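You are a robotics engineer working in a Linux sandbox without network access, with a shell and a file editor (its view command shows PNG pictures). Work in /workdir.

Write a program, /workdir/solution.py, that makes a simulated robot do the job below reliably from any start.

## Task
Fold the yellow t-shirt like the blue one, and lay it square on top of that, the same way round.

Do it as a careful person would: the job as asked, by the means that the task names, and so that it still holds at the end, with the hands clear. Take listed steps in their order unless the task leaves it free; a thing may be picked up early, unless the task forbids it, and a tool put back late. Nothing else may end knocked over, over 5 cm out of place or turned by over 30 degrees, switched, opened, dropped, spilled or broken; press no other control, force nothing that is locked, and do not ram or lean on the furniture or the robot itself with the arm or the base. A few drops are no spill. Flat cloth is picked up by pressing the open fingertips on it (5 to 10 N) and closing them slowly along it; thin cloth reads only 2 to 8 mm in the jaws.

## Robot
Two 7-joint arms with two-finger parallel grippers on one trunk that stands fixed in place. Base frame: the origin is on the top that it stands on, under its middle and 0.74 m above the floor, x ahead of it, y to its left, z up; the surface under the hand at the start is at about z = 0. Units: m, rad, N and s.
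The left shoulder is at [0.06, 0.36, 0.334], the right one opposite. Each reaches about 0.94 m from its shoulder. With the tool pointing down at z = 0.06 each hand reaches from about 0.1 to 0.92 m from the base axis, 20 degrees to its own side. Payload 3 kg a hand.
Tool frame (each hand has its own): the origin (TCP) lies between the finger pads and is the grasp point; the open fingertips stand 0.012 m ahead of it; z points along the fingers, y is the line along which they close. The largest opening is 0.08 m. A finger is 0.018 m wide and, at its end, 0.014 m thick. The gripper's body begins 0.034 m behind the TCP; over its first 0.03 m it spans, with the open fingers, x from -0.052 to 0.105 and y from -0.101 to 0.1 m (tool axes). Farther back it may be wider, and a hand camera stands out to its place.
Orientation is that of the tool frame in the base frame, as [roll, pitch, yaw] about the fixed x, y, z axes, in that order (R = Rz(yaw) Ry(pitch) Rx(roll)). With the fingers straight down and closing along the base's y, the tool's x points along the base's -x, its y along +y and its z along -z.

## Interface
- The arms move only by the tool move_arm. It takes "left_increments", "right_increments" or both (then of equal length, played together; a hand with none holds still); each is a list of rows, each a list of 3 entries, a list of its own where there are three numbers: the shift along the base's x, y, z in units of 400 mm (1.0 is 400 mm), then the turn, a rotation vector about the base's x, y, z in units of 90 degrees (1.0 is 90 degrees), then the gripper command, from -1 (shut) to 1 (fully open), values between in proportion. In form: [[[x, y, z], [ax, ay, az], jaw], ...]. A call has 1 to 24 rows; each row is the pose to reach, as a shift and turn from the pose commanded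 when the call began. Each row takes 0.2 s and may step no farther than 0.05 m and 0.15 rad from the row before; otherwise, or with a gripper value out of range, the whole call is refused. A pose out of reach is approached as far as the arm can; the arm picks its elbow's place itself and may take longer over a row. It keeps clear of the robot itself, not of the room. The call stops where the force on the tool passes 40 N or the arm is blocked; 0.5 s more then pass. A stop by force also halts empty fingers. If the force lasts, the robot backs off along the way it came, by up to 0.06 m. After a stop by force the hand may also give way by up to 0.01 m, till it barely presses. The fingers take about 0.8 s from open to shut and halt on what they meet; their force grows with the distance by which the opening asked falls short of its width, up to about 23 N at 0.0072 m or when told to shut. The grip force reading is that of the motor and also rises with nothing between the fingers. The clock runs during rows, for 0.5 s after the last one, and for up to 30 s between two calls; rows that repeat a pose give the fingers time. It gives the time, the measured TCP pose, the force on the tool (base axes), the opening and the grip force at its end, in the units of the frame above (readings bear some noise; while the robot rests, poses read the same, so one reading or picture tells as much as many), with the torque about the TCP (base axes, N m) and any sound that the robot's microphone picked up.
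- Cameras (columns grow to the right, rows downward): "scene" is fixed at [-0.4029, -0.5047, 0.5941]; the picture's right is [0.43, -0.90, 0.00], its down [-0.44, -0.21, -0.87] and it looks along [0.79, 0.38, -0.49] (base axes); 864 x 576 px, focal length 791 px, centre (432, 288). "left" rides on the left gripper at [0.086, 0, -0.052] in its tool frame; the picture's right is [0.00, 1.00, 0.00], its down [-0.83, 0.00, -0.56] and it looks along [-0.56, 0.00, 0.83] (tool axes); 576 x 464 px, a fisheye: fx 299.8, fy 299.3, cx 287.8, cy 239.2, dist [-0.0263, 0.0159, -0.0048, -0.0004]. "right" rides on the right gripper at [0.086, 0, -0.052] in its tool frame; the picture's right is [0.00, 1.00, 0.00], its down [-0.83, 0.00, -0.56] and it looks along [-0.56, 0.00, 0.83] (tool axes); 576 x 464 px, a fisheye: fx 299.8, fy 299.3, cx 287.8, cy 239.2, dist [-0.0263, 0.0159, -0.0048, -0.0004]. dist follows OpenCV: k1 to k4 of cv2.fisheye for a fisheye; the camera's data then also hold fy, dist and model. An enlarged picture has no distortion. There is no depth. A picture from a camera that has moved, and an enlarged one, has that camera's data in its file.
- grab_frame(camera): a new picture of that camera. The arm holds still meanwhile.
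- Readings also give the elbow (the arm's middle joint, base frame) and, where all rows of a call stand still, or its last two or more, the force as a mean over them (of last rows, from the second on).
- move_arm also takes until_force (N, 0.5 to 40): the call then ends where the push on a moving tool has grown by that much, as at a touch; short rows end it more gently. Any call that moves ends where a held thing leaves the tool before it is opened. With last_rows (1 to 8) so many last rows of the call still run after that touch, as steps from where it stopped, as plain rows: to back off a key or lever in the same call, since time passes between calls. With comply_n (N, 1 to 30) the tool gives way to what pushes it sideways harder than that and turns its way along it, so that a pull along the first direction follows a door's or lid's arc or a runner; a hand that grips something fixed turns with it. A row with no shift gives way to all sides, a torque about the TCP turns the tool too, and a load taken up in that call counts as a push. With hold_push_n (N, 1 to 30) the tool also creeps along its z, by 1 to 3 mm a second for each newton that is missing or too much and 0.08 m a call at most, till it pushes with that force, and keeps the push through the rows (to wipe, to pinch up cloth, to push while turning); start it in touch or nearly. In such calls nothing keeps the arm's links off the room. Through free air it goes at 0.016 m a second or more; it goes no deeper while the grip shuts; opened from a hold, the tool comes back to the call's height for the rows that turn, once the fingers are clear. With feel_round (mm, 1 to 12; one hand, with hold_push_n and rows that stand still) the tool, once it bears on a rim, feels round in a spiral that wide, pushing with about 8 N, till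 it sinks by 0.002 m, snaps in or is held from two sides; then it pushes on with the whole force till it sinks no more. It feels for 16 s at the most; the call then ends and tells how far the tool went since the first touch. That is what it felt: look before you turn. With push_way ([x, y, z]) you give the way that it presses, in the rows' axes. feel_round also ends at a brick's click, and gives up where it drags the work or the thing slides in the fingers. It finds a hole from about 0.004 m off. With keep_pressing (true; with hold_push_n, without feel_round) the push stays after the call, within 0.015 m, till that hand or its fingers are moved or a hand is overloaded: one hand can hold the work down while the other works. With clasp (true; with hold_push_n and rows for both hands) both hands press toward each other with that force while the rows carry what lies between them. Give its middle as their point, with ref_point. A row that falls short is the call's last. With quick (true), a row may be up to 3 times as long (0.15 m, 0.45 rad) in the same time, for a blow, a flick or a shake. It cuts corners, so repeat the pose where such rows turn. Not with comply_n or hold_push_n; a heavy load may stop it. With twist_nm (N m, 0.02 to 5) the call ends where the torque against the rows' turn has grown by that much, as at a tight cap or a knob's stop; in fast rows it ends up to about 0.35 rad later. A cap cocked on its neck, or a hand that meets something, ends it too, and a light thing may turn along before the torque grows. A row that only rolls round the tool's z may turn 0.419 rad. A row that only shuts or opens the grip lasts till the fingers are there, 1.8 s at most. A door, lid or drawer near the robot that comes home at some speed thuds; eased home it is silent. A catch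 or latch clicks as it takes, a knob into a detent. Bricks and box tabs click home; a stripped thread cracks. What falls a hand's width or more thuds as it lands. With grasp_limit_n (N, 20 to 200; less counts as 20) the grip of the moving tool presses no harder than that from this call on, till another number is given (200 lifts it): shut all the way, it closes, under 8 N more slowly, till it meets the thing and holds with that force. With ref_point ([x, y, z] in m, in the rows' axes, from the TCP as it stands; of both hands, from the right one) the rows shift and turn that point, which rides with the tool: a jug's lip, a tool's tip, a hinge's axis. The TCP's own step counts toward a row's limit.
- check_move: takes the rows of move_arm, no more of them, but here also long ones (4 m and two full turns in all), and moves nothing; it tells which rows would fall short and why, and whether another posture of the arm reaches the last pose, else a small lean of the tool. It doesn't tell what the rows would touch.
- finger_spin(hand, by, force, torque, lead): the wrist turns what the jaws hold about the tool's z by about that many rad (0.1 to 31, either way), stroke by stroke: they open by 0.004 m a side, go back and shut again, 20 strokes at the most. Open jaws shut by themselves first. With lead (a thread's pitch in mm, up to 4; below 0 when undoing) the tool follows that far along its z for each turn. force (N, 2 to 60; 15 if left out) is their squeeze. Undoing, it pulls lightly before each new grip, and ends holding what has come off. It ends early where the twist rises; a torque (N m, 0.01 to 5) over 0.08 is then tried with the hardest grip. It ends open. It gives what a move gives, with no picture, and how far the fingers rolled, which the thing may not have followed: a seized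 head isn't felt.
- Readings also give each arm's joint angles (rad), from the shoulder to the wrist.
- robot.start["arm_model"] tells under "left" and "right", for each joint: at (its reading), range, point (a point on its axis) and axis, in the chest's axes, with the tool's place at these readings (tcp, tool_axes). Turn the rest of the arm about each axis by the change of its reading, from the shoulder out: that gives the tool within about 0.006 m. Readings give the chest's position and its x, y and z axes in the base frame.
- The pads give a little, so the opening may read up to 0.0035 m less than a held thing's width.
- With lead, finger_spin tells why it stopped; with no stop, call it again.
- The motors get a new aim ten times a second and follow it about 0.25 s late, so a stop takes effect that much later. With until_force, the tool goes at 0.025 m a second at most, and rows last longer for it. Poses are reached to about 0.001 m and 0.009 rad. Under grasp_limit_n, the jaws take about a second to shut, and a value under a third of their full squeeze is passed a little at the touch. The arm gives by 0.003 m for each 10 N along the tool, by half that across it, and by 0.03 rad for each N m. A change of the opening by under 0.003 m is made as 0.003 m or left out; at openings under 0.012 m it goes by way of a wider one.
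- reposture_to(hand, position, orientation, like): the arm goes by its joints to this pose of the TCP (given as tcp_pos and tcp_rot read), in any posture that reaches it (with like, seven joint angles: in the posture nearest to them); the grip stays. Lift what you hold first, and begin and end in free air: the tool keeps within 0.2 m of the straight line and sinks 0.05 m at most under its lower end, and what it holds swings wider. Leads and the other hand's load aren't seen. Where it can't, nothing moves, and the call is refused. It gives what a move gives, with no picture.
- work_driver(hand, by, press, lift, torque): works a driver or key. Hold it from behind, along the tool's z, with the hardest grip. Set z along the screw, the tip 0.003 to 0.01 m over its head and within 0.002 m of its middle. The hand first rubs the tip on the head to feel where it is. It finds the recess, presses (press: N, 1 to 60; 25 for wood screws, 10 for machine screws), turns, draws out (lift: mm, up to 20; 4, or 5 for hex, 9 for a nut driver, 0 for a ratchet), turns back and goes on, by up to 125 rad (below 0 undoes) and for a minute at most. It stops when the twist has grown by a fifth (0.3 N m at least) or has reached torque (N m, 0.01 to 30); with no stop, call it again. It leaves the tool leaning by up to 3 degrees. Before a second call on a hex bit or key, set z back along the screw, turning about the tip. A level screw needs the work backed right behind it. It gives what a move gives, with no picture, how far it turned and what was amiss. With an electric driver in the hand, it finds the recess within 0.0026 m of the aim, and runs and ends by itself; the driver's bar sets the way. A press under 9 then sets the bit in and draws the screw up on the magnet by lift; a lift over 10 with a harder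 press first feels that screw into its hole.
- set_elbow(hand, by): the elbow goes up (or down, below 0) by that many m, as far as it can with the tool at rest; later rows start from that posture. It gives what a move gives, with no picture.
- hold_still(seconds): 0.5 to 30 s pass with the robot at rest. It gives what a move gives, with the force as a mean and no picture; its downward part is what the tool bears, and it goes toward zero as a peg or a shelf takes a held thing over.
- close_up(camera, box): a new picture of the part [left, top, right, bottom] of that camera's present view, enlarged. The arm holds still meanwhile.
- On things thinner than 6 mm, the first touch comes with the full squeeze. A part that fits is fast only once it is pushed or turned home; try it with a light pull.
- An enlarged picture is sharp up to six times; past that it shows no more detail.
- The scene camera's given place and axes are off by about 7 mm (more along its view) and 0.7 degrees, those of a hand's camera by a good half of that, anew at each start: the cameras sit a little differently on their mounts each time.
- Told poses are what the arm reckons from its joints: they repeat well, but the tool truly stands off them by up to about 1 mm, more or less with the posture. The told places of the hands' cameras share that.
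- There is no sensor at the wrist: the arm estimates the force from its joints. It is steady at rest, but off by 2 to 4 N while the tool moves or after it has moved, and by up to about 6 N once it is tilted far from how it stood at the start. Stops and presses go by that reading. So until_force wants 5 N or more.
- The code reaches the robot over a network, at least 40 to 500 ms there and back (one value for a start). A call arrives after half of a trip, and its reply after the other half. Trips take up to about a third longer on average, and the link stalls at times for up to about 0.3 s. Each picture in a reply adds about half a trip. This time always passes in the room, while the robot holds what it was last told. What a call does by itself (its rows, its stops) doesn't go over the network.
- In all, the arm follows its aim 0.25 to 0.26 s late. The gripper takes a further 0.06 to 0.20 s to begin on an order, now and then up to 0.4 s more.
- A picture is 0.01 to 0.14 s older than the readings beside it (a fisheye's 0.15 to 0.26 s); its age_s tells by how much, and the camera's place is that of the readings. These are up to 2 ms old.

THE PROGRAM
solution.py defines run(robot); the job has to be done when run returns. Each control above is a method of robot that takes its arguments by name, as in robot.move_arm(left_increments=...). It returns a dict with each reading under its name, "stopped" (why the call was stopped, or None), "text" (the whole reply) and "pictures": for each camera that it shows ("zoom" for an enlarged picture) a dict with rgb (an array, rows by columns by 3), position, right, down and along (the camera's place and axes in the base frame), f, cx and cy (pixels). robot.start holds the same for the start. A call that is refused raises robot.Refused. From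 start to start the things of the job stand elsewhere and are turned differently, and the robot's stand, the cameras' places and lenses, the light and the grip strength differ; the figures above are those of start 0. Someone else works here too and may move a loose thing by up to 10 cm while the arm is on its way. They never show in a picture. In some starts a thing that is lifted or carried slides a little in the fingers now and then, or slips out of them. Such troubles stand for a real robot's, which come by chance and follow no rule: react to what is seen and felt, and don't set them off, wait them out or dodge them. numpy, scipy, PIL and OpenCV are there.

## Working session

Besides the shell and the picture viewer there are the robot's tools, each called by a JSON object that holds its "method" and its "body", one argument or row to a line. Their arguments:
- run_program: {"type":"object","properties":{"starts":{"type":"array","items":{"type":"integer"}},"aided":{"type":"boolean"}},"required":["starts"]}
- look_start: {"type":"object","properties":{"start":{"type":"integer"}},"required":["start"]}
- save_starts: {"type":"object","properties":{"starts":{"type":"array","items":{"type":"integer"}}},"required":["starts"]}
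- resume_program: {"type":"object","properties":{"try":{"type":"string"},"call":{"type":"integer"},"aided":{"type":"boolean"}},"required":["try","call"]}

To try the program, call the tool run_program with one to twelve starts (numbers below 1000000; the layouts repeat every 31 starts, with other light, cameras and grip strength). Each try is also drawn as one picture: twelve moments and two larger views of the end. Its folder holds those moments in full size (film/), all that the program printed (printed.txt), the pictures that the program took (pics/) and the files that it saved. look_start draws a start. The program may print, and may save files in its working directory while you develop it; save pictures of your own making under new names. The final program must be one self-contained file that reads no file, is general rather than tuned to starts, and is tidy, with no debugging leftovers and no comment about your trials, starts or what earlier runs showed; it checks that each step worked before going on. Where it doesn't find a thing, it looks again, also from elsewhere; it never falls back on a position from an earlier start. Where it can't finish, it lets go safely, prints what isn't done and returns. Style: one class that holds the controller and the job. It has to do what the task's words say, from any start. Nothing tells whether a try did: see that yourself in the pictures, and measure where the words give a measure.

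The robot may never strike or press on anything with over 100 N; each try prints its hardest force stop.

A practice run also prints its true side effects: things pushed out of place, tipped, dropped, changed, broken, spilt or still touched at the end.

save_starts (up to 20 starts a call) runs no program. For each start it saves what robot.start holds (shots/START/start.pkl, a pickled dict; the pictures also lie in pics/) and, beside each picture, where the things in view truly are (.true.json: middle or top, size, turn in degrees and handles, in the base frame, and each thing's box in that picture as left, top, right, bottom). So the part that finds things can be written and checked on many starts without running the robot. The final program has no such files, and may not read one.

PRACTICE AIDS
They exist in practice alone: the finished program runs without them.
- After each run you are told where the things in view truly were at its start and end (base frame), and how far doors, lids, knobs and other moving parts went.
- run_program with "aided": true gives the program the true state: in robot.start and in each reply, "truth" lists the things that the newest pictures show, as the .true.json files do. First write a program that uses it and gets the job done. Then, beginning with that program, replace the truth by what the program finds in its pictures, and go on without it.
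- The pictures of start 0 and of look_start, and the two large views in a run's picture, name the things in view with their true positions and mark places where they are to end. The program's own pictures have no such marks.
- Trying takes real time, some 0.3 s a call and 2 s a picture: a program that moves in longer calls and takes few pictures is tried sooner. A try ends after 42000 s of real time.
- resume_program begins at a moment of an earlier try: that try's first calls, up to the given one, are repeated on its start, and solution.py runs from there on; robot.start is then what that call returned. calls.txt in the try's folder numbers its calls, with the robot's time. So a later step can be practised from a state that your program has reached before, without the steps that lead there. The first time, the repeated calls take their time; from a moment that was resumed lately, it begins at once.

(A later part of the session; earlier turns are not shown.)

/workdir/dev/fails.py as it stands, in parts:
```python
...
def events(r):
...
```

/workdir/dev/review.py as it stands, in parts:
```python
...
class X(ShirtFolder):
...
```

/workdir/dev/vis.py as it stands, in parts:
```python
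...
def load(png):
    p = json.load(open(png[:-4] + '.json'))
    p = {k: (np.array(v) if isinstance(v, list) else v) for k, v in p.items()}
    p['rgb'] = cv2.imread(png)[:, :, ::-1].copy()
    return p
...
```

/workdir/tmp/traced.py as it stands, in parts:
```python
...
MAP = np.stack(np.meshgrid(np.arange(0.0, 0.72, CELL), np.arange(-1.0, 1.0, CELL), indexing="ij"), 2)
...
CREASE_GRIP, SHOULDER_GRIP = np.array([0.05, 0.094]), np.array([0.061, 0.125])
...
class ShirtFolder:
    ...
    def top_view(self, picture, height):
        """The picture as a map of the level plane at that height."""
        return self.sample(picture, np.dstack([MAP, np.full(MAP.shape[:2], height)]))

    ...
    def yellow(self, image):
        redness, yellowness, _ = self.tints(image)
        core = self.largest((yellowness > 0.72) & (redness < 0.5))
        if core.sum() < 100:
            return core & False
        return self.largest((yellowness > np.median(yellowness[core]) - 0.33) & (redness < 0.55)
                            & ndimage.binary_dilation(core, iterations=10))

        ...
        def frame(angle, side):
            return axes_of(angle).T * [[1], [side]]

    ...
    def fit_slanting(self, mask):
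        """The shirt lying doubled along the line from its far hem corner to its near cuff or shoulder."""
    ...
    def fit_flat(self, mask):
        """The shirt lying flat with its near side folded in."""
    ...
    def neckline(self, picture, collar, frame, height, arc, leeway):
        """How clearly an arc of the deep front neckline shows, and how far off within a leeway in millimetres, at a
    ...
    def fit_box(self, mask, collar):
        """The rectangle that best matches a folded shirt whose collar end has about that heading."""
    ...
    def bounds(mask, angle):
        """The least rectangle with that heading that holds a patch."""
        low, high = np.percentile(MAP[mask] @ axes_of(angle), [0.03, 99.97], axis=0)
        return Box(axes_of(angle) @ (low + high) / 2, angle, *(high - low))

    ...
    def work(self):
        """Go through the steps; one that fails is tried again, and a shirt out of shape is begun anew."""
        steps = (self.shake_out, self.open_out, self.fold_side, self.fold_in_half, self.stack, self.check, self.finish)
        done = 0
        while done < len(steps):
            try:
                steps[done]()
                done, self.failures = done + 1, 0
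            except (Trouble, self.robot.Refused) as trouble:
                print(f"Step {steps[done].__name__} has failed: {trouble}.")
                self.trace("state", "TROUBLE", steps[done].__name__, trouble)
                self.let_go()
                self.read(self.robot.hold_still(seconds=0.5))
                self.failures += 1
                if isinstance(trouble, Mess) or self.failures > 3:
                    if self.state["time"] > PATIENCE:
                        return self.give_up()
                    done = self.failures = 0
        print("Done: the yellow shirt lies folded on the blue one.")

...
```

View /workdir/tmp/a.png

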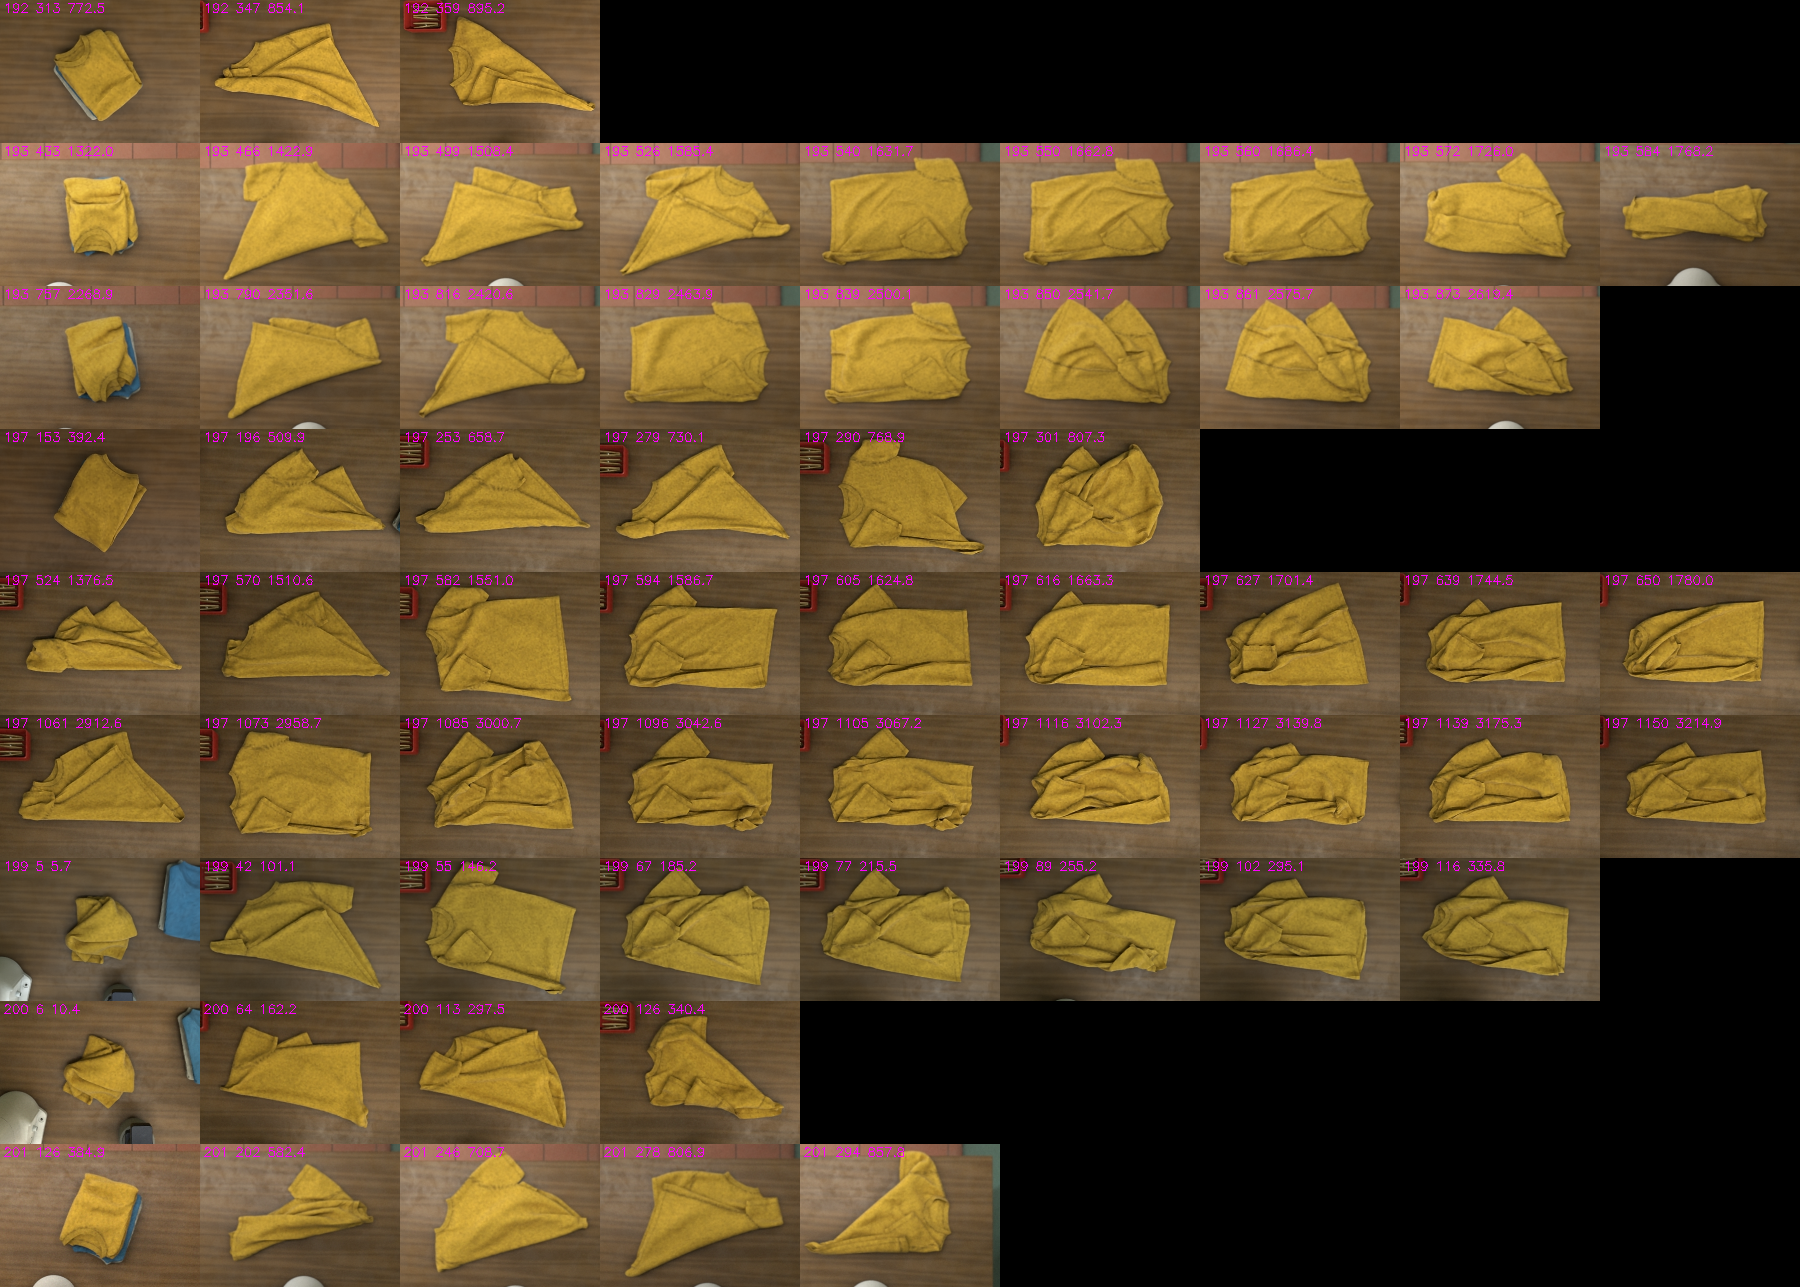

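```bash
cd /workdir; cat > dev/lies2.py <<'EOF'
import sys; sys.path[:0]=['/workdir/dev']
from fails import *
import pickle
out=[]
for r in sys.argv[2:]:
    calls,files,ev=events(r); x=X(); ev=dict(ev)
    for c in calls:
        n=int(c[0])
        if n in ev: print(r[4:],n,c[1],'   ---',ev[n][5:])
        if n in files:
            p=vis.load(files[n]); m=x.yellow(x.top_view(p,.004))
            if not m.any(): continue
            ext=np.ptp(MAP[m],axis=0); surveyed='grab_frame' in [k[3] for k in calls[n-5:n-1]]
            if ext[1]<.33: continue
            b=x.fit_box(m,np.pi/2)
            if surveyed and ext[1]>.38:
                lie=x.fit_slanting(m); over=(lie.corners[-2] - lie.collar) @ lie.frame[1] - SHOULDER_GRIP[1]
                print(r[4:],n,c[1],'SLANT',lie.shape,f'err={lie.error:.4f} over={over:.3f} neck={-int(np.sign(lie.frame[0,1]))}',flush=True); out.append((r,n,'s',tuple(lie)))
            elif x.bounds(m,b.heading).width<.21: print(r[4:],n,c[1],'strip',np.array(b[2:]),b.middle)
            else:
                lie=x.fit_flat(m); front=x.neckline(p,lie.collar,lie.frame,.004,(.8,1.3),8)[0]
                print(r[4:],n,c[1],'flat ',lie.shape,f'err={lie.error:.4f} front={front:.2f} x={lie.corners[0,0]:.2f}',flush=True); out.append((r,n,'f',tuple(lie)))
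pickle.dump(out,open(sys.argv[1],'wb'))
EOF
export OMP_NUM_THREADS=1; (python dev/lies2.py tmp/l1.pkl 058_192 058_193 058_194 058_195 058_196 058_198 058_199 > tmp/l1.txt &  python dev/lies2.py tmp/l2.pkl 058_197 058_200 058_201 058_202 058_203 > tmp/l2.txt; wait); cat tmp/l1.txt tmp/l2.txt | sed 's/0\././g; s/  */ /g; s/has failed: //' | cut -c1-120;R=$(for s in 192 193 194 195 196 197 198 199 200 201 202 203; do echo 058_$s; done); python dev/fails.py "(stack|half).*neatly" 6 $R
```

```text
192 75 182.9 SLANT [ .436 .13 .09 -.225 -.189 1.073 .018 .279] err=.0058 over=-.007 neck=-1
192 110 264.1 SLANT [ .36 .158 .076 -.237 -.008 1.057 -.051 .28 ] err=.0066 over=-.043 neck=1
192 158 382.1 SLANT [ .46 .184 .025 -.091 -.338 1.082 -.021 .32 ] err=.0126 over=.202 neck=1
192 185 452.4 SLANT [ .422 .162 .067 -.215 -.061 1.135 -.057 .277] err=.0049 over=.036 neck=1
192 200 499.0 flat [.111 .146 .155 .095 .391 .431 .093 .692] err=.0084 front=.82 x=.26
192 212 537.0 flat [.081 .068 .162 .172 .426 .437 .051 .897] err=.0028 front=.15 x=.26
192 223 565.6 strip [.425 .156] [.354 .336]
192 283 702.6 --- stack a pinch caught too little.
192 308 767.7 --- check the collar does not show in the middle.
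192 347 854.1 SLANT [ .412 .153 -.003 -.128 .118 1.084 .132 .291] err=.0071 over=.100 neck=1
192 359 895.2 flat [ .021 .064 .144 -.016 .44 .36 .606 .798] err=.0282 front=.23 x=.27
192 360 896.8 --- fold_side the shirt does not come to lie flat.
192 365 90.4 SLANT [ .325 .127 -.038 -.083 -.149 1.072 -.437 .275] err=.0175 over=.227 neck=-1
192 415 1012.8 SLANT [ .445 .162 .076 -.202 -.092 1.067 -.084 .283] err=.0072 over=.065 neck=1
192 427 1063.0 flat [.117 .14 .159 .128 .416 .434 .176 .435] err=.0033 front=.77 x=.25
192 439 1102.7 flat [.084 .067 .16 .167 .428 .435 .029 .922] err=.0026 front=.14 x=.26
192 451 1133.8 strip [.425 .169] [.357 .325]
192 495 1242.4 --- stack a pinch caught too little.
192 512 1303.1 --- stack a pinch caught too little.
192 531 1341.5 --- stack a pinch caught too little.
192 558 1405.0 --- check the shirt is not folded neatly.
192 620 1545.5 SLANT [ .453 .153 .086 -.222 -.161 1.102 -.075 .28 ] err=.0100 over=.043 neck=1
192 634 1592.7 flat [.108 .154 .152 .128 .418 .43 .07 .581] err=.0032 front=.59 x=.26
192 646 163.9 flat [ .079 .08 .151 .171 .43 .431 -.066 .761] err=.0036 front=.19 x=.26
192 657 167.2 flat [ .091 .091 .155 .152 .428 .431 -.011 .697] err=.0041 front=.76 x=.26
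192 668 1708.6 flat [ .088 .07 .162 .165 .424 .427 -.041 .72 ] err=.0035 front=.14 x=.26
192 679 1737.7 strip [.421 .166] [.358 .327]
193 36 92.5 SLANT [ .406 .172 .095 -.221 .057 1.047 -.061 .281] err=.0064 over=-.001 neck=-1
193 51 138.8 flat [.102 .155 .151 .121 .407 .424 .21 .459] err=.0034 front=.10 x=.22
193 63 179.4 flat [.078 .075 .16 .153 .427 .434 .027 .847] err=.0028 front=.89 x=.24
193 74 217.9 flat [.08 .095 .156 .124 .427 .438 .049 .821] err=.0026 front=.11 x=.24
193 83 244.2 strip [.422 .151] [ .3 -.376]
193 106 307.9 --- stack the shirt is not folded neatly.
193 144 401.4 SLANT [ .416 .174 .017 -.059 .189 .88 .003 .273] err=.0086 over=.183 neck=-1
193 184 52.5 SLANT [ .41 .192 .072 -.122 -.358 1.082 -.277 .253] err=.0127 over=.153 neck=-1
193 208 589.2 SLANT [ .427 .178 .073 -.204 .001 1.079 -.049 .281] err=.0046 over=.045 neck=-1
193 223 635.5 flat [.107 .148 .145 .092 .406 .429 .137 .543] err=.0041 front=.07 x=.22
193 235 678.0 flat [.078 .07 .163 .157 .421 .435 .018 .751] err=.0029 front=.85 x=.23
193 246 717.1 flat [.079 .089 .148 .131 .429 .435 .046 .932] err=.0026 front=.05 x=.24
193 255 744.5 strip [.421 .154] [ .302 -.373]
193 289 859.6 --- check the shirt does not lie square on the pile.
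193 327 958.4 SLANT [ .433 .125 .07 -.216 -.203 .887 .011 .281] err=.0071 over=.014 neck=-1
193 340 1006.4 flat [.096 .131 .152 .147 .418 .413 .044 .588] err=.0034 front=.58 x=.22
193 351 105.5 flat [.083 .071 .149 .149 .426 .419 .004 .968] err=.0025 front=.00 x=.24
193 360 108.9 strip [.414 .155] [ .295 -.369]
193 388 1161.3 --- stack a pinch caught too little.
193 404 1224.2 --- stack a pinch caught too little.
193 428 1317.3 --- check the shirt does not lie smooth.
193 466 1422.9 SLANT [ .428 .133 .086 -.221 .037 .946 -.056 .28 ] err=.0101 over=.014 neck=-1
193 499 1508.4 SLANT [ .418 .202 .032 -.101 .252 1.111 -.038 .268] err=.0081 over=.151 neck=-1
193 526 1585.4 SLANT [ .419 .157 .059 -.212 -.087 1.082 -.068 .281] err=.0067 over=.044 neck=-1
193 540 1631.7 flat [.095 .16 .151 .086 .406 .428 .06 .58 ] err=.0047 front=.12 x=.20
193 548 1657.6 --- fold_side a pinch caught too little.
193 550 1662.8 flat [.092 .162 .144 .081 .413 .424 .134 .55 ] err=.0043 front=.22 x=.20
193 558 1681.3 --- fold_side a pinch caught too little.
193 560 1686.4 flat [.095 .158 .147 .082 .417 .425 .108 .503] err=.0041 front=.16 x=.20
193 572 1726.0 flat [.084 .019 .158 .155 .426 .399 .056 .879] err=.0048 front=.32 x=.24
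193 584 1768.2 strip [.415 .121] [ .289 -.371]
193 585 1769.8 --- fold_side the shirt does not come to lie flat.
193 590 1775.1 SLANT [ .352 .227 .021 -.073 -.216 1.257 -.28 .229] err=.0206 over=.187 neck=1
193 622 1864.8 SLANT [ .423 .143 .007 -.12 .049 1.035 .115 .276] err=.0054 over=.106 neck=-1
193 658 196.5 SLANT [ .423 .207 .056 -.12 -.115 1.174 -.105 .32 ] err=.0146 over=.152 neck=-1
193 684 2035.8 SLANT [ .42 .125 .029 -.188 -.205 1.205 .058 .278] err=.0088 over=.045 neck=-1
193 696 2079.0 flat [.089 .131 .154 .117 .402 .431 .041 .648] err=.0042 front=.89 x=.23
193 708 2118.0 flat [.08 .073 .156 .143 .43 .424 .066 .898] err=.0026 front=.05 x=.24
193 716 2141.8 strip [.418 .157] [ .296 -.371]
193 752 2264.1 --- check the shirt is not folded neatly.
193 790 2351.6 SLANT [ .41 .223 .044 -.089 .194 1.127 -.101 .283] err=.0116 over=.171 neck=-1
193 816 242.6 SLANT [ .409 .159 .066 -.208 -.072 1.09 -.093 .283] err=.0065 over=.041 neck=-1
193 829 2463.9 flat [.102 .146 .149 .086 .402 .419 .04 .564] err=.0041 front=.93 x=.22
193 837 2494.9 --- fold_side a pinch caught too little.
193 839 250.1 flat [.102 .131 .149 .096 .414 .416 .149 .477] err=.0039 front=.82 x=.21
193 850 2541.7 flat [ .069 .103 .135 .217 .435 .36 -.189 1.244] err=.0076 front=.33 x=.24
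193 858 2569.1 --- fold_side a pinch caught too little.
193 861 2575.7 flat [ .063 .104 .131 .206 .43 .374 -.172 1.211] err=.0071 front=.35 x=.25
193 873 2619.4 flat [ .065 .011 .13 .193 .431 .362 -.164 1.084] err=.0070 front=.78 x=.23
193 874 2621.2 --- fold_side the shirt does not come to lie flat.
193 878 2623.7 SLANT [ .412 .109 .046 -.15 -.503 1.133 -.35 .248] err=.0140 over=.141 neck=-1
193 934 2766.5 SLANT [ .37 .198 -.019 -.089 -.184 1.08 -.014 .236] err=.0095 over=.146 neck=-1
193 956 2829.2 --- open_out the shirt slipped from the fingers.
193 1028 3007.2 SLANT [ .428 .125 .074 -.211 -.072 .912 -.089 .281] err=.0093 over=.040 neck=-1
193 1042 3056.6 flat [.088 .126 .139 .142 .405 .405 .039 .888] err=.0048 front=.48 x=.22
193 1054 3096.8 flat [ .079 .07 .142 .152 .427 .416 -.07 1.073] err=.0035 front=.12 x=.24
193 1063 3121.7 strip [.415 .155] [ .297 -.369]
193 1093 3232.6 --- check the collar does not show in the middle.
193 1130 3326.3 SLANT [ .414 .21 .013 -.066 -.153 1.079 -.037 .296] err=.0099 over=.201 neck=-1
193 1154 3397.7 SLANT [ .423 .169 .064 -.204 -.011 1.094 -.029 .281] err=.0059 over=.041 neck=-1
193 1168 3447.2 flat [.111 .137 .151 .111 .405 .427 .112 .432] err=.0038 front=.87 x=.22
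193 1180 3491.3 flat [.083 .076 .158 .147 .426 .43 .039 .882] err=.0030 front=.05 x=.23
193 1189 3516.1 strip [.42 .163] [ .299 -.368]
193 1225 3645.7 --- check the shirt does not lie smooth.
193 1294 3816.5 SLANT [ .376 .191 .053 -.105 .359 .931 -.16 .261] err=.0088 over=.130 neck=-1
193 1318 3883.9 SLANT [ .408 .171 .069 -.207 -.072 1.082 -.043 .277] err=.0041 over=.028 neck=-1
193 1332 3929.2 flat [ .101 .125 .159 .088 .378 .393 -.021 .545] err=.0098 front=.86 x=.22
193 1344 397.0 flat [.079 .075 .16 .126 .426 .422 .025 .786] err=.0034 front=.12 x=.25
193 1356 4011.4 flat [.08 .086 .157 .131 .42 .439 .061 .719] err=.0036 front=.90 x=.24
193 1369 4053.6 flat [.082 .079 .158 .142 .428 .431 .027 .831] err=.0025 front=.08 x=.23
193 1378 4079.4 strip [.422 .16 ] [ .302 -.369]
193 1410 418.4 --- check the shirt is not of the blue one's size.
194 40 107.1 SLANT [ .355 .196 -.06 -.083 .338 1.001 .141 .269] err=.0180 over=.137 neck=-1
194 83 219.0 --- open_out stopped in row 13 (left hand): the held thing left the tool; the commanded pose is now the mea
194 122 319.6 SLANT [ .405 .187 .089 -.242 -.051 1.095 -.052 .279] err=.0064 over=-.007 neck=1
194 157 415.6 SLANT [ .438 .135 .081 -.224 -.152 .96 -.096 .279] err=.0074 over=.036 neck=-1
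194 170 461.4 flat [.105 .149 .153 .149 .421 .414 .116 .408] err=.0036 front=.44 x=.23
194 182 502.6 flat [.088 .073 .155 .145 .427 .429 .02 .829] err=.0029 front=.23 x=.24
194 191 533.3 strip [.421 .17 ] [ .312 -.37 ]
194 221 639.6 --- stack a pinch caught too little.
195 37 101.0 SLANT [ .441 .169 .057 -.204 .08 1.06 .07 .278] err=.0038 over=.033 neck=-1
195 50 148.2 flat [.111 .147 .156 .124 .417 .436 .207 .293] err=.0046 front=.12 x=.24
195 62 192.6 flat [.082 .073 .161 .161 .429 .444 .058 .705] err=.0027 front=.87 x=.24
195 73 232.4 flat [.094 .097 .161 .138 .433 .438 .032 .616] err=.0024 front=.09 x=.24
195 86 276.2 flat [.089 .079 .166 .162 .434 .441 .016 .655] err=.0025 front=.92 x=.24
195 98 318.4 flat [ .087 .087 .159 .154 .436 .433 -.004 .847] err=.0026 front=.20 x=.24
195 108 345.7 strip [.428 .166] [ .307 -.378]
195 142 443.3 --- check the shirt does not lie square on the pile.
195 186 55.9 SLANT [ .421 .209 .042 -.116 -.167 1.164 .012 .297] err=.0142 over=.125 neck=-1
195 222 651.2 SLANT [ .437 .147 .052 -.186 .089 1.096 .095 .279] err=.0039 over=.036 neck=-1
195 236 701.6 flat [.11 .127 .149 .15 .413 .404 .105 .475] err=.0035 front=.63 x=.23
195 248 746.1 flat [ .084 .077 .151 .155 .432 .425 -.045 .951] err=.0032 front=.15 x=.24
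195 258 775.6 strip [.421 .16 ] [ .307 -.372]
196 37 101.6 SLANT [ .434 .157 .025 -.142 .136 1.104 .193 .285] err=.0050 over=.064 neck=1
196 50 144.0 flat [.099 .182 .154 .134 .424 .442 .174 .468] err=.0046 front=.78 x=.25
196 62 181.6 flat [.086 .084 .157 .166 .436 .443 .001 .94 ] err=.0024 front=.11 x=.28
196 75 22.7 flat [ .086 .097 .154 .138 .436 .445 -.098 .911] err=.0033 front=.92 x=.28
196 87 258.4 flat [ .091 .068 .164 .174 .435 .437 -.137 .817] err=.0031 front=.13 x=.28
196 97 288.0 strip [.43 .164] [.364 .023]
198 39 93.8 SLANT [ .404 .167 .069 -.223 .04 1.148 -.103 .284] err=.0042 over=.028 neck=1
198 56 148.4 flat [.113 .135 .155 .101 .388 .434 .106 .462] err=.0061 front=.30 x=.28
198 68 183.5 flat [.078 .055 .155 .166 .436 .433 .028 .927] err=.0026 front=.72 x=.28
198 80 223.7 flat [.09 .1 .15 .138 .427 .438 .052 .844] err=.0028 front=.23 x=.28
198 90 251.5 strip [.421 .17 ] [.364 .029]
198 113 309.5 --- stack a hand met the table too hard.
199 42 101.1 SLANT [ .427 .152 .058 -.217 -.115 1.162 -.053 .287] err=.0050 over=.042 neck=1
199 55 146.2 flat [.104 .145 .152 .113 .41 .431 .087 .742] err=.0039 front=.95 x=.20
199 67 185.2 flat [ .081 .085 .141 .201 .43 .413 -.044 .943] err=.0060 front=.24 x=.21
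199 75 21.2 --- fold_side a pinch caught too little.
199 77 215.5 flat [ .083 .078 .137 .201 .433 .413 -.044 .87 ] err=.0071 front=.12 x=.22
199 89 255.2 flat [ .101 .019 .116 .145 .423 .405 -.084 1.005] err=.0089 front=.22 x=.21
199 102 295.1 flat [ .082 .075 .129 .161 .429 .392 -.385 .984] err=.0060 front=.19 x=.20
199 116 335.8 flat [ .086 .054 .128 .153 .427 .393 -.257 .895] err=.0061 front=.34 x=.20
199 117 337.5 --- fold_side the shirt does not come to lie flat.
199 122 342.2 SLANT [ .44 .076 .076 -.073 .141 .809 -.255 .252] err=.0158 over=.169 neck=1
199 197 53.2 --- shake_out the shirt does not come to hang by its corners.
199 267 705.5 --- shake_out the shirt slipped from the fingers.
199 332 861.3 SLANT [ .403 .147 .09 -.213 -.109 1.041 -.06 .28 ] err=.0085 over=.001 neck=-1
199 365 954.4 SLANT [ .406 .15 .082 -.224 .068 1.096 -.173 .28 ] err=.0070 over=.034 neck=1
199 377 994.4 flat [.11 .159 .147 .111 .41 .43 .048 .777] err=.0043 front=.10 x=.20
199 389 1032.3 flat [.086 .08 .154 .152 .424 .428 .043 .919] err=.0027 front=.97 x=.21
199 401 107.4 flat [ .088 .084 .154 .145 .421 .436 -.033 .902] err=.0029 front=.10 x=.21
199 409 1092.7 strip [.417 .161] [.327 .26 ]
199 450 1199.7 --- stack a pinch caught too little.
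197 43 104.9 SLANT [ .424 .143 .1 -.236 -.031 1.077 -.061 .286] err=.0077 over=-.008 neck=-1
197 56 149.4 flat [.1 .139 .147 .112 .414 .436 .03 .783] err=.0036 front=.36 x=.27
197 69 19.7 flat [.084 .075 .16 .174 .432 .434 .049 .92 ] err=.0025 front=.32 x=.28
197 77 216.1 strip [.426 .166] [ .366 -.06 ]
197 114 293.6 --- stack a hand met the table too hard.
197 148 387.7 --- check the collar does not show in the middle.
197 196 509.9 SLANT [ .435 .134 .027 -.083 .11 1.039 .083 .235] err=.0073 over=.124 neck=1
197 253 658.7 SLANT [ .417 .2 .028 -.084 .166 1.116 .084 .283] err=.0071 over=.138 neck=1
197 279 73.1 SLANT [ .418 .132 -.017 -.144 .099 1.072 .21 .294] err=.0081 over=.074 neck=1
197 290 768.9 flat [ .113 .144 .161 .078 .405 .35 -.063 .634] err=.0132 front=.97 x=.27
197 301 807.3 flat [ .07 .109 .137 .206 .366 .37 -.276 1.144] err=.0111 front=.11 x=.29
197 302 809.0 --- fold_side the shirt does not come to lie flat.
197 307 815.9 SLANT [ .366 .093 .159 -.213 -.225 .94 -.354 .304] err=.0173 over=-.040 neck=1
197 363 961.9 SLANT [ .413 .189 .019 -.092 -.115 1.125 .188 .292] err=.0062 over=.105 neck=-1
197 405 1078.5 --- open_out the shirt slipped from the fingers.
197 465 1227.3 SLANT [ .415 .189 .025 -.091 -.131 1.062 .124 .308] err=.0060 over=.125 neck=1
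197 524 1376.5 SLANT [ .388 .188 .023 -.116 -.195 1.036 .036 .287] err=.0074 over=.105 neck=1
197 570 151.6 SLANT [ .428 .187 .052 -.128 .157 1.103 -.035 .283] err=.0054 over=.121 neck=1
197 582 1551.0 flat [.123 .195 .13 .119 .416 .408 .101 .596] err=.0074 front=.49 x=.25
197 594 1586.7 flat [ .097 .058 .157 .182 .426 .431 -.176 .818] err=.0041 front=.17 x=.28
197 605 1624.8 flat [ .09 .1 .137 .123 .426 .416 -.164 .976] err=.0035 front=.93 x=.28
197 616 1663.3 flat [ .088 .082 .152 .164 .423 .429 -.389 .676] err=.0061 front=.21 x=.27
197 627 1701.4 flat [ .068 .149 .136 .175 .407 .378 .147 -.131] err=.0068 front=.37 x=.28
197 639 1744.5 flat [ .085 .09 .117 .152 .412 .403 -.498 .828] err=.0085 front=.15 x=.27
197 650 178.0 flat [ .073 .093 .133 .153 .402 .42 .094 -.086] err=.0070 front=.31 x=.28
197 660 1813.4 --- fold_side the shirt does not come to lie flat.
197 665 1822.4 SLANT [ .404 .134 .052 -.094 -.248 1.19 -.392 .263] err=.0121 over=.200 neck=1
197 736 2007.5 --- shake_out the shirt does not come to hang by its corners.
197 741 2016.4 strip [.309 .14 ] [ .421 -.318]
197 796 215.5 --- shake_out the shirt slipped from the fingers.
197 836 2255.1 SLANT [ .428 .139 .089 -.233 -.052 1.068 -.161 .277] err=.0082 over=.033 neck=1
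197 849 2298.0 flat [ .117 .127 .165 .17 .419 .418 -.134 .496] err=.0042 front=.15 x=.27
197 860 2336.4 flat [.084 .075 .154 .162 .421 .425 .001 .718] err=.0028 front=.31 x=.28
197 871 2369.7 flat [ .09 .091 .161 .156 .424 .43 -.145 .69 ] err=.0035 front=.12 x=.28
197 880 2395.9 strip [.42 .168] [.368 .018]
197 908 2488.9 --- stack a pinch caught too little.
197 927 2554.8 --- stack a pinch caught too little.
197 952 2624.0 --- check the shirt does not lie square on the pile.
197 1025 2806.5 SLANT [ .409 .201 .054 -.095 .217 1.174 -.141 .279] err=.0077 over=.164 neck=1
197 1061 2912.6 SLANT [ .441 .172 .043 -.165 .093 1.072 .054 .282] err=.0073 over=.078 neck=1
197 1073 2958.7 flat [.123 .134 .151 .108 .421 .43 .161 .392] err=.0042 front=.21 x=.28
197 1085 300.7 flat [ .05 .132 .127 .142 .425 .369 -.128 1.028] err=.0075 front=.31 x=.28
197 1096 3042.6 flat [ .097 .034 .133 .161 .413 .406 -.043 1.01 ] err=.0048 front=.15 x=.27
197 1103 3062.7 --- fold_side a pinch caught too little.
197 1105 3067.2 flat [ .098 .047 .126 .143 .42 .411 -.098 1.006] err=.0056 front=.18 x=.27
197 1116 3102.3 flat [ .063 .067 .134 .131 .43 .368 -.336 .833] err=.0066 front=.67 x=.27
197 1127 3139.8 flat [ .074 .077 .127 .114 .4 .414 -.417 .604] err=.0059 front=.16 x=.28
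197 1139 3175.3 flat [ .059 .065 .134 .138 .429 .393 -.375 .952] err=.0051 front=.53 x=.28
197 1150 3214.9 flat [ .063 .063 .119 .161 .422 .397 -.438 .969] err=.0070 front=.13 x=.27
197 1151 3216.7 --- fold_side the shirt does not come to lie flat.
197 1156 3224.4 SLANT [ .409 .123 .061 -.123 -.495 1.162 -.422 .25 ] err=.0152 over=.171 neck=1
197 1209 335.6 --- shake_out the shirt slipped from the fingers.
197 1244 3437.1 --- shake_out the shirt slipped from the fingers.
197 1306 3601.9 SLANT [ .377 .183 .083 -.223 .074 1.107 -.182 .282] err=.0073 over=.019 neck=-1
197 1361 3742.6 SLANT [ .457 .157 .1 -.21 -.376 1.107 -.208 .278] err=.0128 over=.082 neck=-1
197 1395 3839.0 SLANT [ .443 .157 .063 -.194 -.002 1.027 .08 .279] err=.0056 over=.032 neck=-1
197 1406 3883.5 flat [.103 .133 .155 .15 .421 .418 .048 .614] err=.0034 front=.26 x=.26
197 1418 3923.9 flat [ .081 .08 .151 .172 .425 .433 -.141 .833] err=.0037 front=.58 x=.28
197 1429 3961.4 flat [ .081 .109 .144 .126 .425 .432 -.195 .679] err=.0050 front=.39 x=.28
197 1439 3987.2 strip [.422 .169] [ .368 -.071]
197 1474 4094.9 --- check the shirt does not lie square on the pile.
200 64 162.2 SLANT [ .435 .108 .025 -.077 -.322 1.029 -.106 .255] err=.0140 over=.171 neck=1
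200 113 297.5 SLANT [ .431 .144 .047 -.143 -.085 1.156 -.067 .279] err=.0059 over=.116 neck=1
200 126 34.4 flat [ .031 .083 .161 -. .432 .347 -.006 .955] err=.0222 front=.22 x=.24
200 127 342.2 --- fold_side the shirt does not come to lie flat.
200 132 346.5 SLANT [ .33 .114 -.053 -.094 .437 1.216 -.265 .291] err=.0172 over=.206 neck=-1
200 168 434.9 flat [ .05 -.022 .139 .079 .351 .339 -.192 .347] err=.0224 front=.23 x=.51
200 192 506.4 SLANT [ .394 .144 .078 -.219 -.11 .988 -.061 .28 ] err=.0045 over=-.002 neck=-1
200 228 606.3 SLANT [ .41 .155 .056 -.212 -.197 1.054 -.088 .282] err=.0051 over=.045 neck=1
200 240 651.8 flat [.107 .129 .145 .094 .392 .421 .094 .864] err=.0077 front=.97 x=.25
200 253 692.9 flat [.081 .065 .16 .151 .423 .433 .069 .916] err=.0023 front=.19 x=.26
200 263 724.2 strip [.417 .152] [.347 .331]
200 273 748.4 strip [.417 .152] [.346 .332]
200 309 847.0 --- stack the shirt is not folded neatly.
200 347 942.9 SLANT [ .439 .118 .015 -.121 -.585 .92 -.323 .218] err=.0220 over=.159 neck=1
200 383 104.2 SLANT [ .403 .21 .073 -.113 .09 1.093 -.267 .298] err=.0140 over=.170 neck=-1
200 459 1241.2 SLANT [ .306 .155 .091 -.232 .033 1.08 -.007 .296] err=.0120 over=-.124 neck=1
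200 491 1332.9 SLANT [ .431 .161 .024 -.092 .094 1.134 .022 .244] err=.0073 over=.139 neck=1
200 517 1405.3 SLANT [ .421 .209 .029 -.068 -.398 1.134 .217 .243] err=.0098 over=.114 neck=-1
200 576 1556.3 SLANT [ .409 .178 .047 -.155 .058 1.062 .016 .281] err=.0044 over=.072 neck=-1
200 616 1669.2 --- open_out the shirt does not lie spread between its corners.
200 620 1675.1 SLANT [ .413 .211 .055 -.1 .116 1.016 -.143 .291] err=.0115 over=.168 neck=1
200 656 1765.8 SLANT [ .346 .168 .1 -.233 .06 1.04 .005 .28 ] err=.0061 over=-.085 neck=-1
200 699 1883.8 SLANT [ .421 .152 .048 -.129 .274 .948 .072 .29 ] err=.0048 over=.087 neck=1
200 712 1924.5 flat [ .12 .11 .133 .117 .423 .396 -.027 .869] err=.0059 front=.66 x=.23
200 725 1968.7 flat [.08 .069 .161 .128 .42 .435 .072 .919] err=.0022 front=.16 x=.26
200 738 201.8 flat [.076 .067 .153 .133 .427 .432 .098 .988] err=.0022 front=.86 x=.26
200 752 2054.6 flat [ .083 .08 .159 .154 .424 .435 -.008 .855] err=.0025 front=.07 x=.26
200 764 2085.1 strip [.419 .157] [.349 .333]
200 802 2208.0 --- check the shirt is not of the blue one's size.
200 839 2301.4 SLANT [ .415 .178 .012 -.083 .129 .943 .149 .255] err=.0055 over=.121 neck=1
200 872 2399.6 SLANT [ .416 .18 .02 -.095 .246 1.107 .029 .277] err=.0055 over=.144 neck=1
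200 900 2475.1 SLANT [ .425 .136 .064 -.222 -.069 1.092 -.079 .302] err=.0055 over=.037 neck=1
200 913 2513.1 flat [.112 .139 .147 .102 .413 .424 .07 .808] err=.0040 front=.98 x=.24
200 926 2554.2 flat [.088 .061 .153 .147 .423 .432 .036 .979] err=.0024 front=.18 x=.26
200 939 2596.4 strip [.416 .154] [.334 .319]
200 940 2597.8 --- fold_in_half the shirt's sides are not folded in neatly.
200 944 260.4 SLANT [ .257 .229 .111 -.182 .1 1.367 -.287 .287] err=.0381 over=-.059 neck=1
200 979 2698.0 SLANT [ .43 .166 .008 -.111 .083 1.006 .11 .3 ] err=.0049 over=.129 neck=-1
200 1005 2769.6 SLANT [ .398 .133 -.007 -.143 -.045 .932 .134 .307] err=.0064 over=.081 neck=1
200 1039 2859.2 SLANT [ .433 .16 .064 -.208 -.011 1.052 .024 .28 ] err=.0044 over=.030 neck=1
200 1053 2908.6 flat [.11 .147 .149 .135 .418 .426 .091 .666] err=.0037 front=.81 x=.25
200 1065 2948.2 flat [ .077 .061 .153 .168 .421 .426 -.083 .842] err=.0029 front=.13 x=.26
200 1074 2973.5 strip [.415 .158] [.347 .328]
201 35 99.9 SLANT [ .379 .184 .092 -.227 .051 1.065 -.103 .283] err=.0086 over=-.011 neck=-1
201 50 149.9 flat [.11 .16 .152 .117 .395 .433 .132 .424] err=.0042 front=.09 x=.21
201 62 192.3 flat [.081 .072 .16 .151 .424 .441 .01 .834] err=.0029 front=.69 x=.24
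201 75 236.7 flat [.081 .096 .151 .124 .429 .443 .083 .832] err=.0026 front=.08 x=.24
201 84 265.6 strip [.427 .154] [ .301 -.37 ]
201 121 378.7 --- check the shirt is not of the blue one's size.
201 202 582.4 SLANT [ .366 .217 .021 -.083 .149 1.212 -.09 .239] err=.0128 over=.146 neck=1
201 246 708.7 SLANT [ .445 .135 .05 -.168 .139 1.06 .07 .29 ] err=.0053 over=.066 neck=1
201 278 806.9 SLANT [ .414 .179 .047 -.166 .064 1.066 -.028 .282] err=.0066 over=.079 neck=-1
201 294 857.8 flat [ .03 .092 .155 -.022 .435 .336 .123 1.284] err=.0294 front=.15 x=.21
201 295 859.7 --- fold_side the shirt does not come to lie flat.
201 301 868.4 SLANT [ .328 .102 -.036 -.116 .498 1.28 -.322 .293] err=.0174 over=.189 neck=1
201 344 1005.3 SLANT [ .435 .186 .034 -.096 .18 1.02 .081 .276] err=.0050 over=.134 neck=-1
201 377 1099.5 SLANT [ .418 .177 .015 -.092 .137 1.046 .081 .291] err=.0064 over=.141 neck=-1
201 416 1204.6 SLANT [ .383 .187 -.016 -.147 -.112 .99 .043 .302] err=.0085 over=.103 neck=-1
201 430 1252.8 flat [ .162 .161 .132 .136 .408 .408 -.047 -.064] err=.0088 front=.17 x=.21
201 442 1295.0 flat [.056 .079 .145 .133 .429 .423 .138 1.044] err=.0029 front=.07 x=.24
201 455 1339.8 flat [.084 .077 .163 .146 .423 .435 .103 .638] err=.0027 front=.38 x=.23
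201 466 138.7 flat [.075 .111 .151 .122 .428 .439 .064 .985] err=.0024 front=.10 x=.23
201 475 1408.7 strip [.422 .149] [ .284 -.374]
201 495 1458.4 --- stack the shirt is not folded neatly.
201 546 1596.6 SLANT [ .443 .181 .041 -.141 .131 1.153 .041 .285] err=.0081 over=.106 neck=-1
201 559 1653.8 flat [.093 .147 .158 .149 .42 .422 .124 .56 ] err=.0029 front=.74 x=.22
201 571 1696.7 flat [.083 .075 .151 .146 .425 .423 .052 .932] err=.0030 front=.16 x=.23
201 580 1725.2 strip [.418 .153] [ .293 -.368]
202 37 10.1 SLANT [ .433 .175 .044 -.165 .12 1.071 .087 .277] err=.0042 over=.064 neck=-1
202 50 148.8 flat [.114 .149 .153 .128 .42 .431 .192 .366] err=.0034 front=.18 x=.23
202 62 19.0 flat [.084 .074 .158 .16 .43 .439 .028 .855] err=.0023 front=.84 x=.24
202 74 23.8 flat [.089 .105 .154 .131 .43 .439 .001 .798] err=.0025 front=.21 x=.24
202 83 256.6 strip [.425 .169] [ .308 -.372]
202 103 302.6 --- stack the shirt is not folded neatly.
202 120 348.6 --- shake_out something stands under a hand.
202 128 364.7 --- shake_out something stands under a hand.
202 167 458.3 SLANT [ .403 .197 .05 -.206 .146 1.116 .003 .284] err=.0069 over=.034 neck=1
202 180 503.5 flat [.105 .143 .149 .091 .37 .361 .158 .374] err=.0098 front=1.00 x=.23
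202 192 542.5 flat [ .088 .059 .159 .162 .418 .442 -.01 .811] err=.0048 front=.10 x=.25
202 202 567.3 strip [.428 .166] [ .318 -.041]
202 210 595.6 --- fold_in_half a pinch caught too little.
202 215 609.4 strip [.417 .168] [ .318 -.035]
202 234 655.1 --- stack the shirt is not folded neatly.
202 274 75.6 SLANT [ .404 .15 .082 -.246 -.177 1.061 .002 .28 ] err=.0074 over=-.033 neck=1
202 286 793.4 flat [.114 .118 .153 .147 .4 .435 .146 .366] err=.0038 front=.11 x=.24
202 297 83.1 flat [.082 .074 .156 .159 .436 .434 .051 .746] err=.0024 front=.91 x=.26
202 310 87.3 flat [.09 .084 .151 .136 .432 .437 .02 .732] err=.0024 front=.10 x=.26
202 319 895.1 strip [.425 .167] [ .319 -.014]
203 38 98.3 SLANT [ .428 .146 -.004 -.151 .137 1.006 .25 .294] err=.0058 over=.055 neck=-1
203 50 143.7 flat [.114 .154 .146 .124 .409 .421 .198 .329] err=.0038 front=.18 x=.23
203 62 184.8 flat [.083 .069 .153 .154 .422 .428 .052 .83 ] err=.0027 front=.99 x=.24
203 75 228.2 flat [.084 .089 .154 .13 .421 .431 . .758] err=.0027 front=.21 x=.24
203 84 254.4 strip [.417 .162] [ .313 -.373]
058_193 106 Step stack has failed: the shirt is not folded neatly.
058_200 309 Step stack has failed: the shirt is not folded neatly.
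058_200 940 Step fold_in_half has failed: the shirt's sides are not folded in neatly.
058_201 495 Step stack has failed: the shirt is not folded neatly.
058_202 103 Step stack has failed: the shirt is not folded neatly.
058_202 234 Step stack has failed: the shirt is not folded neatly.
```

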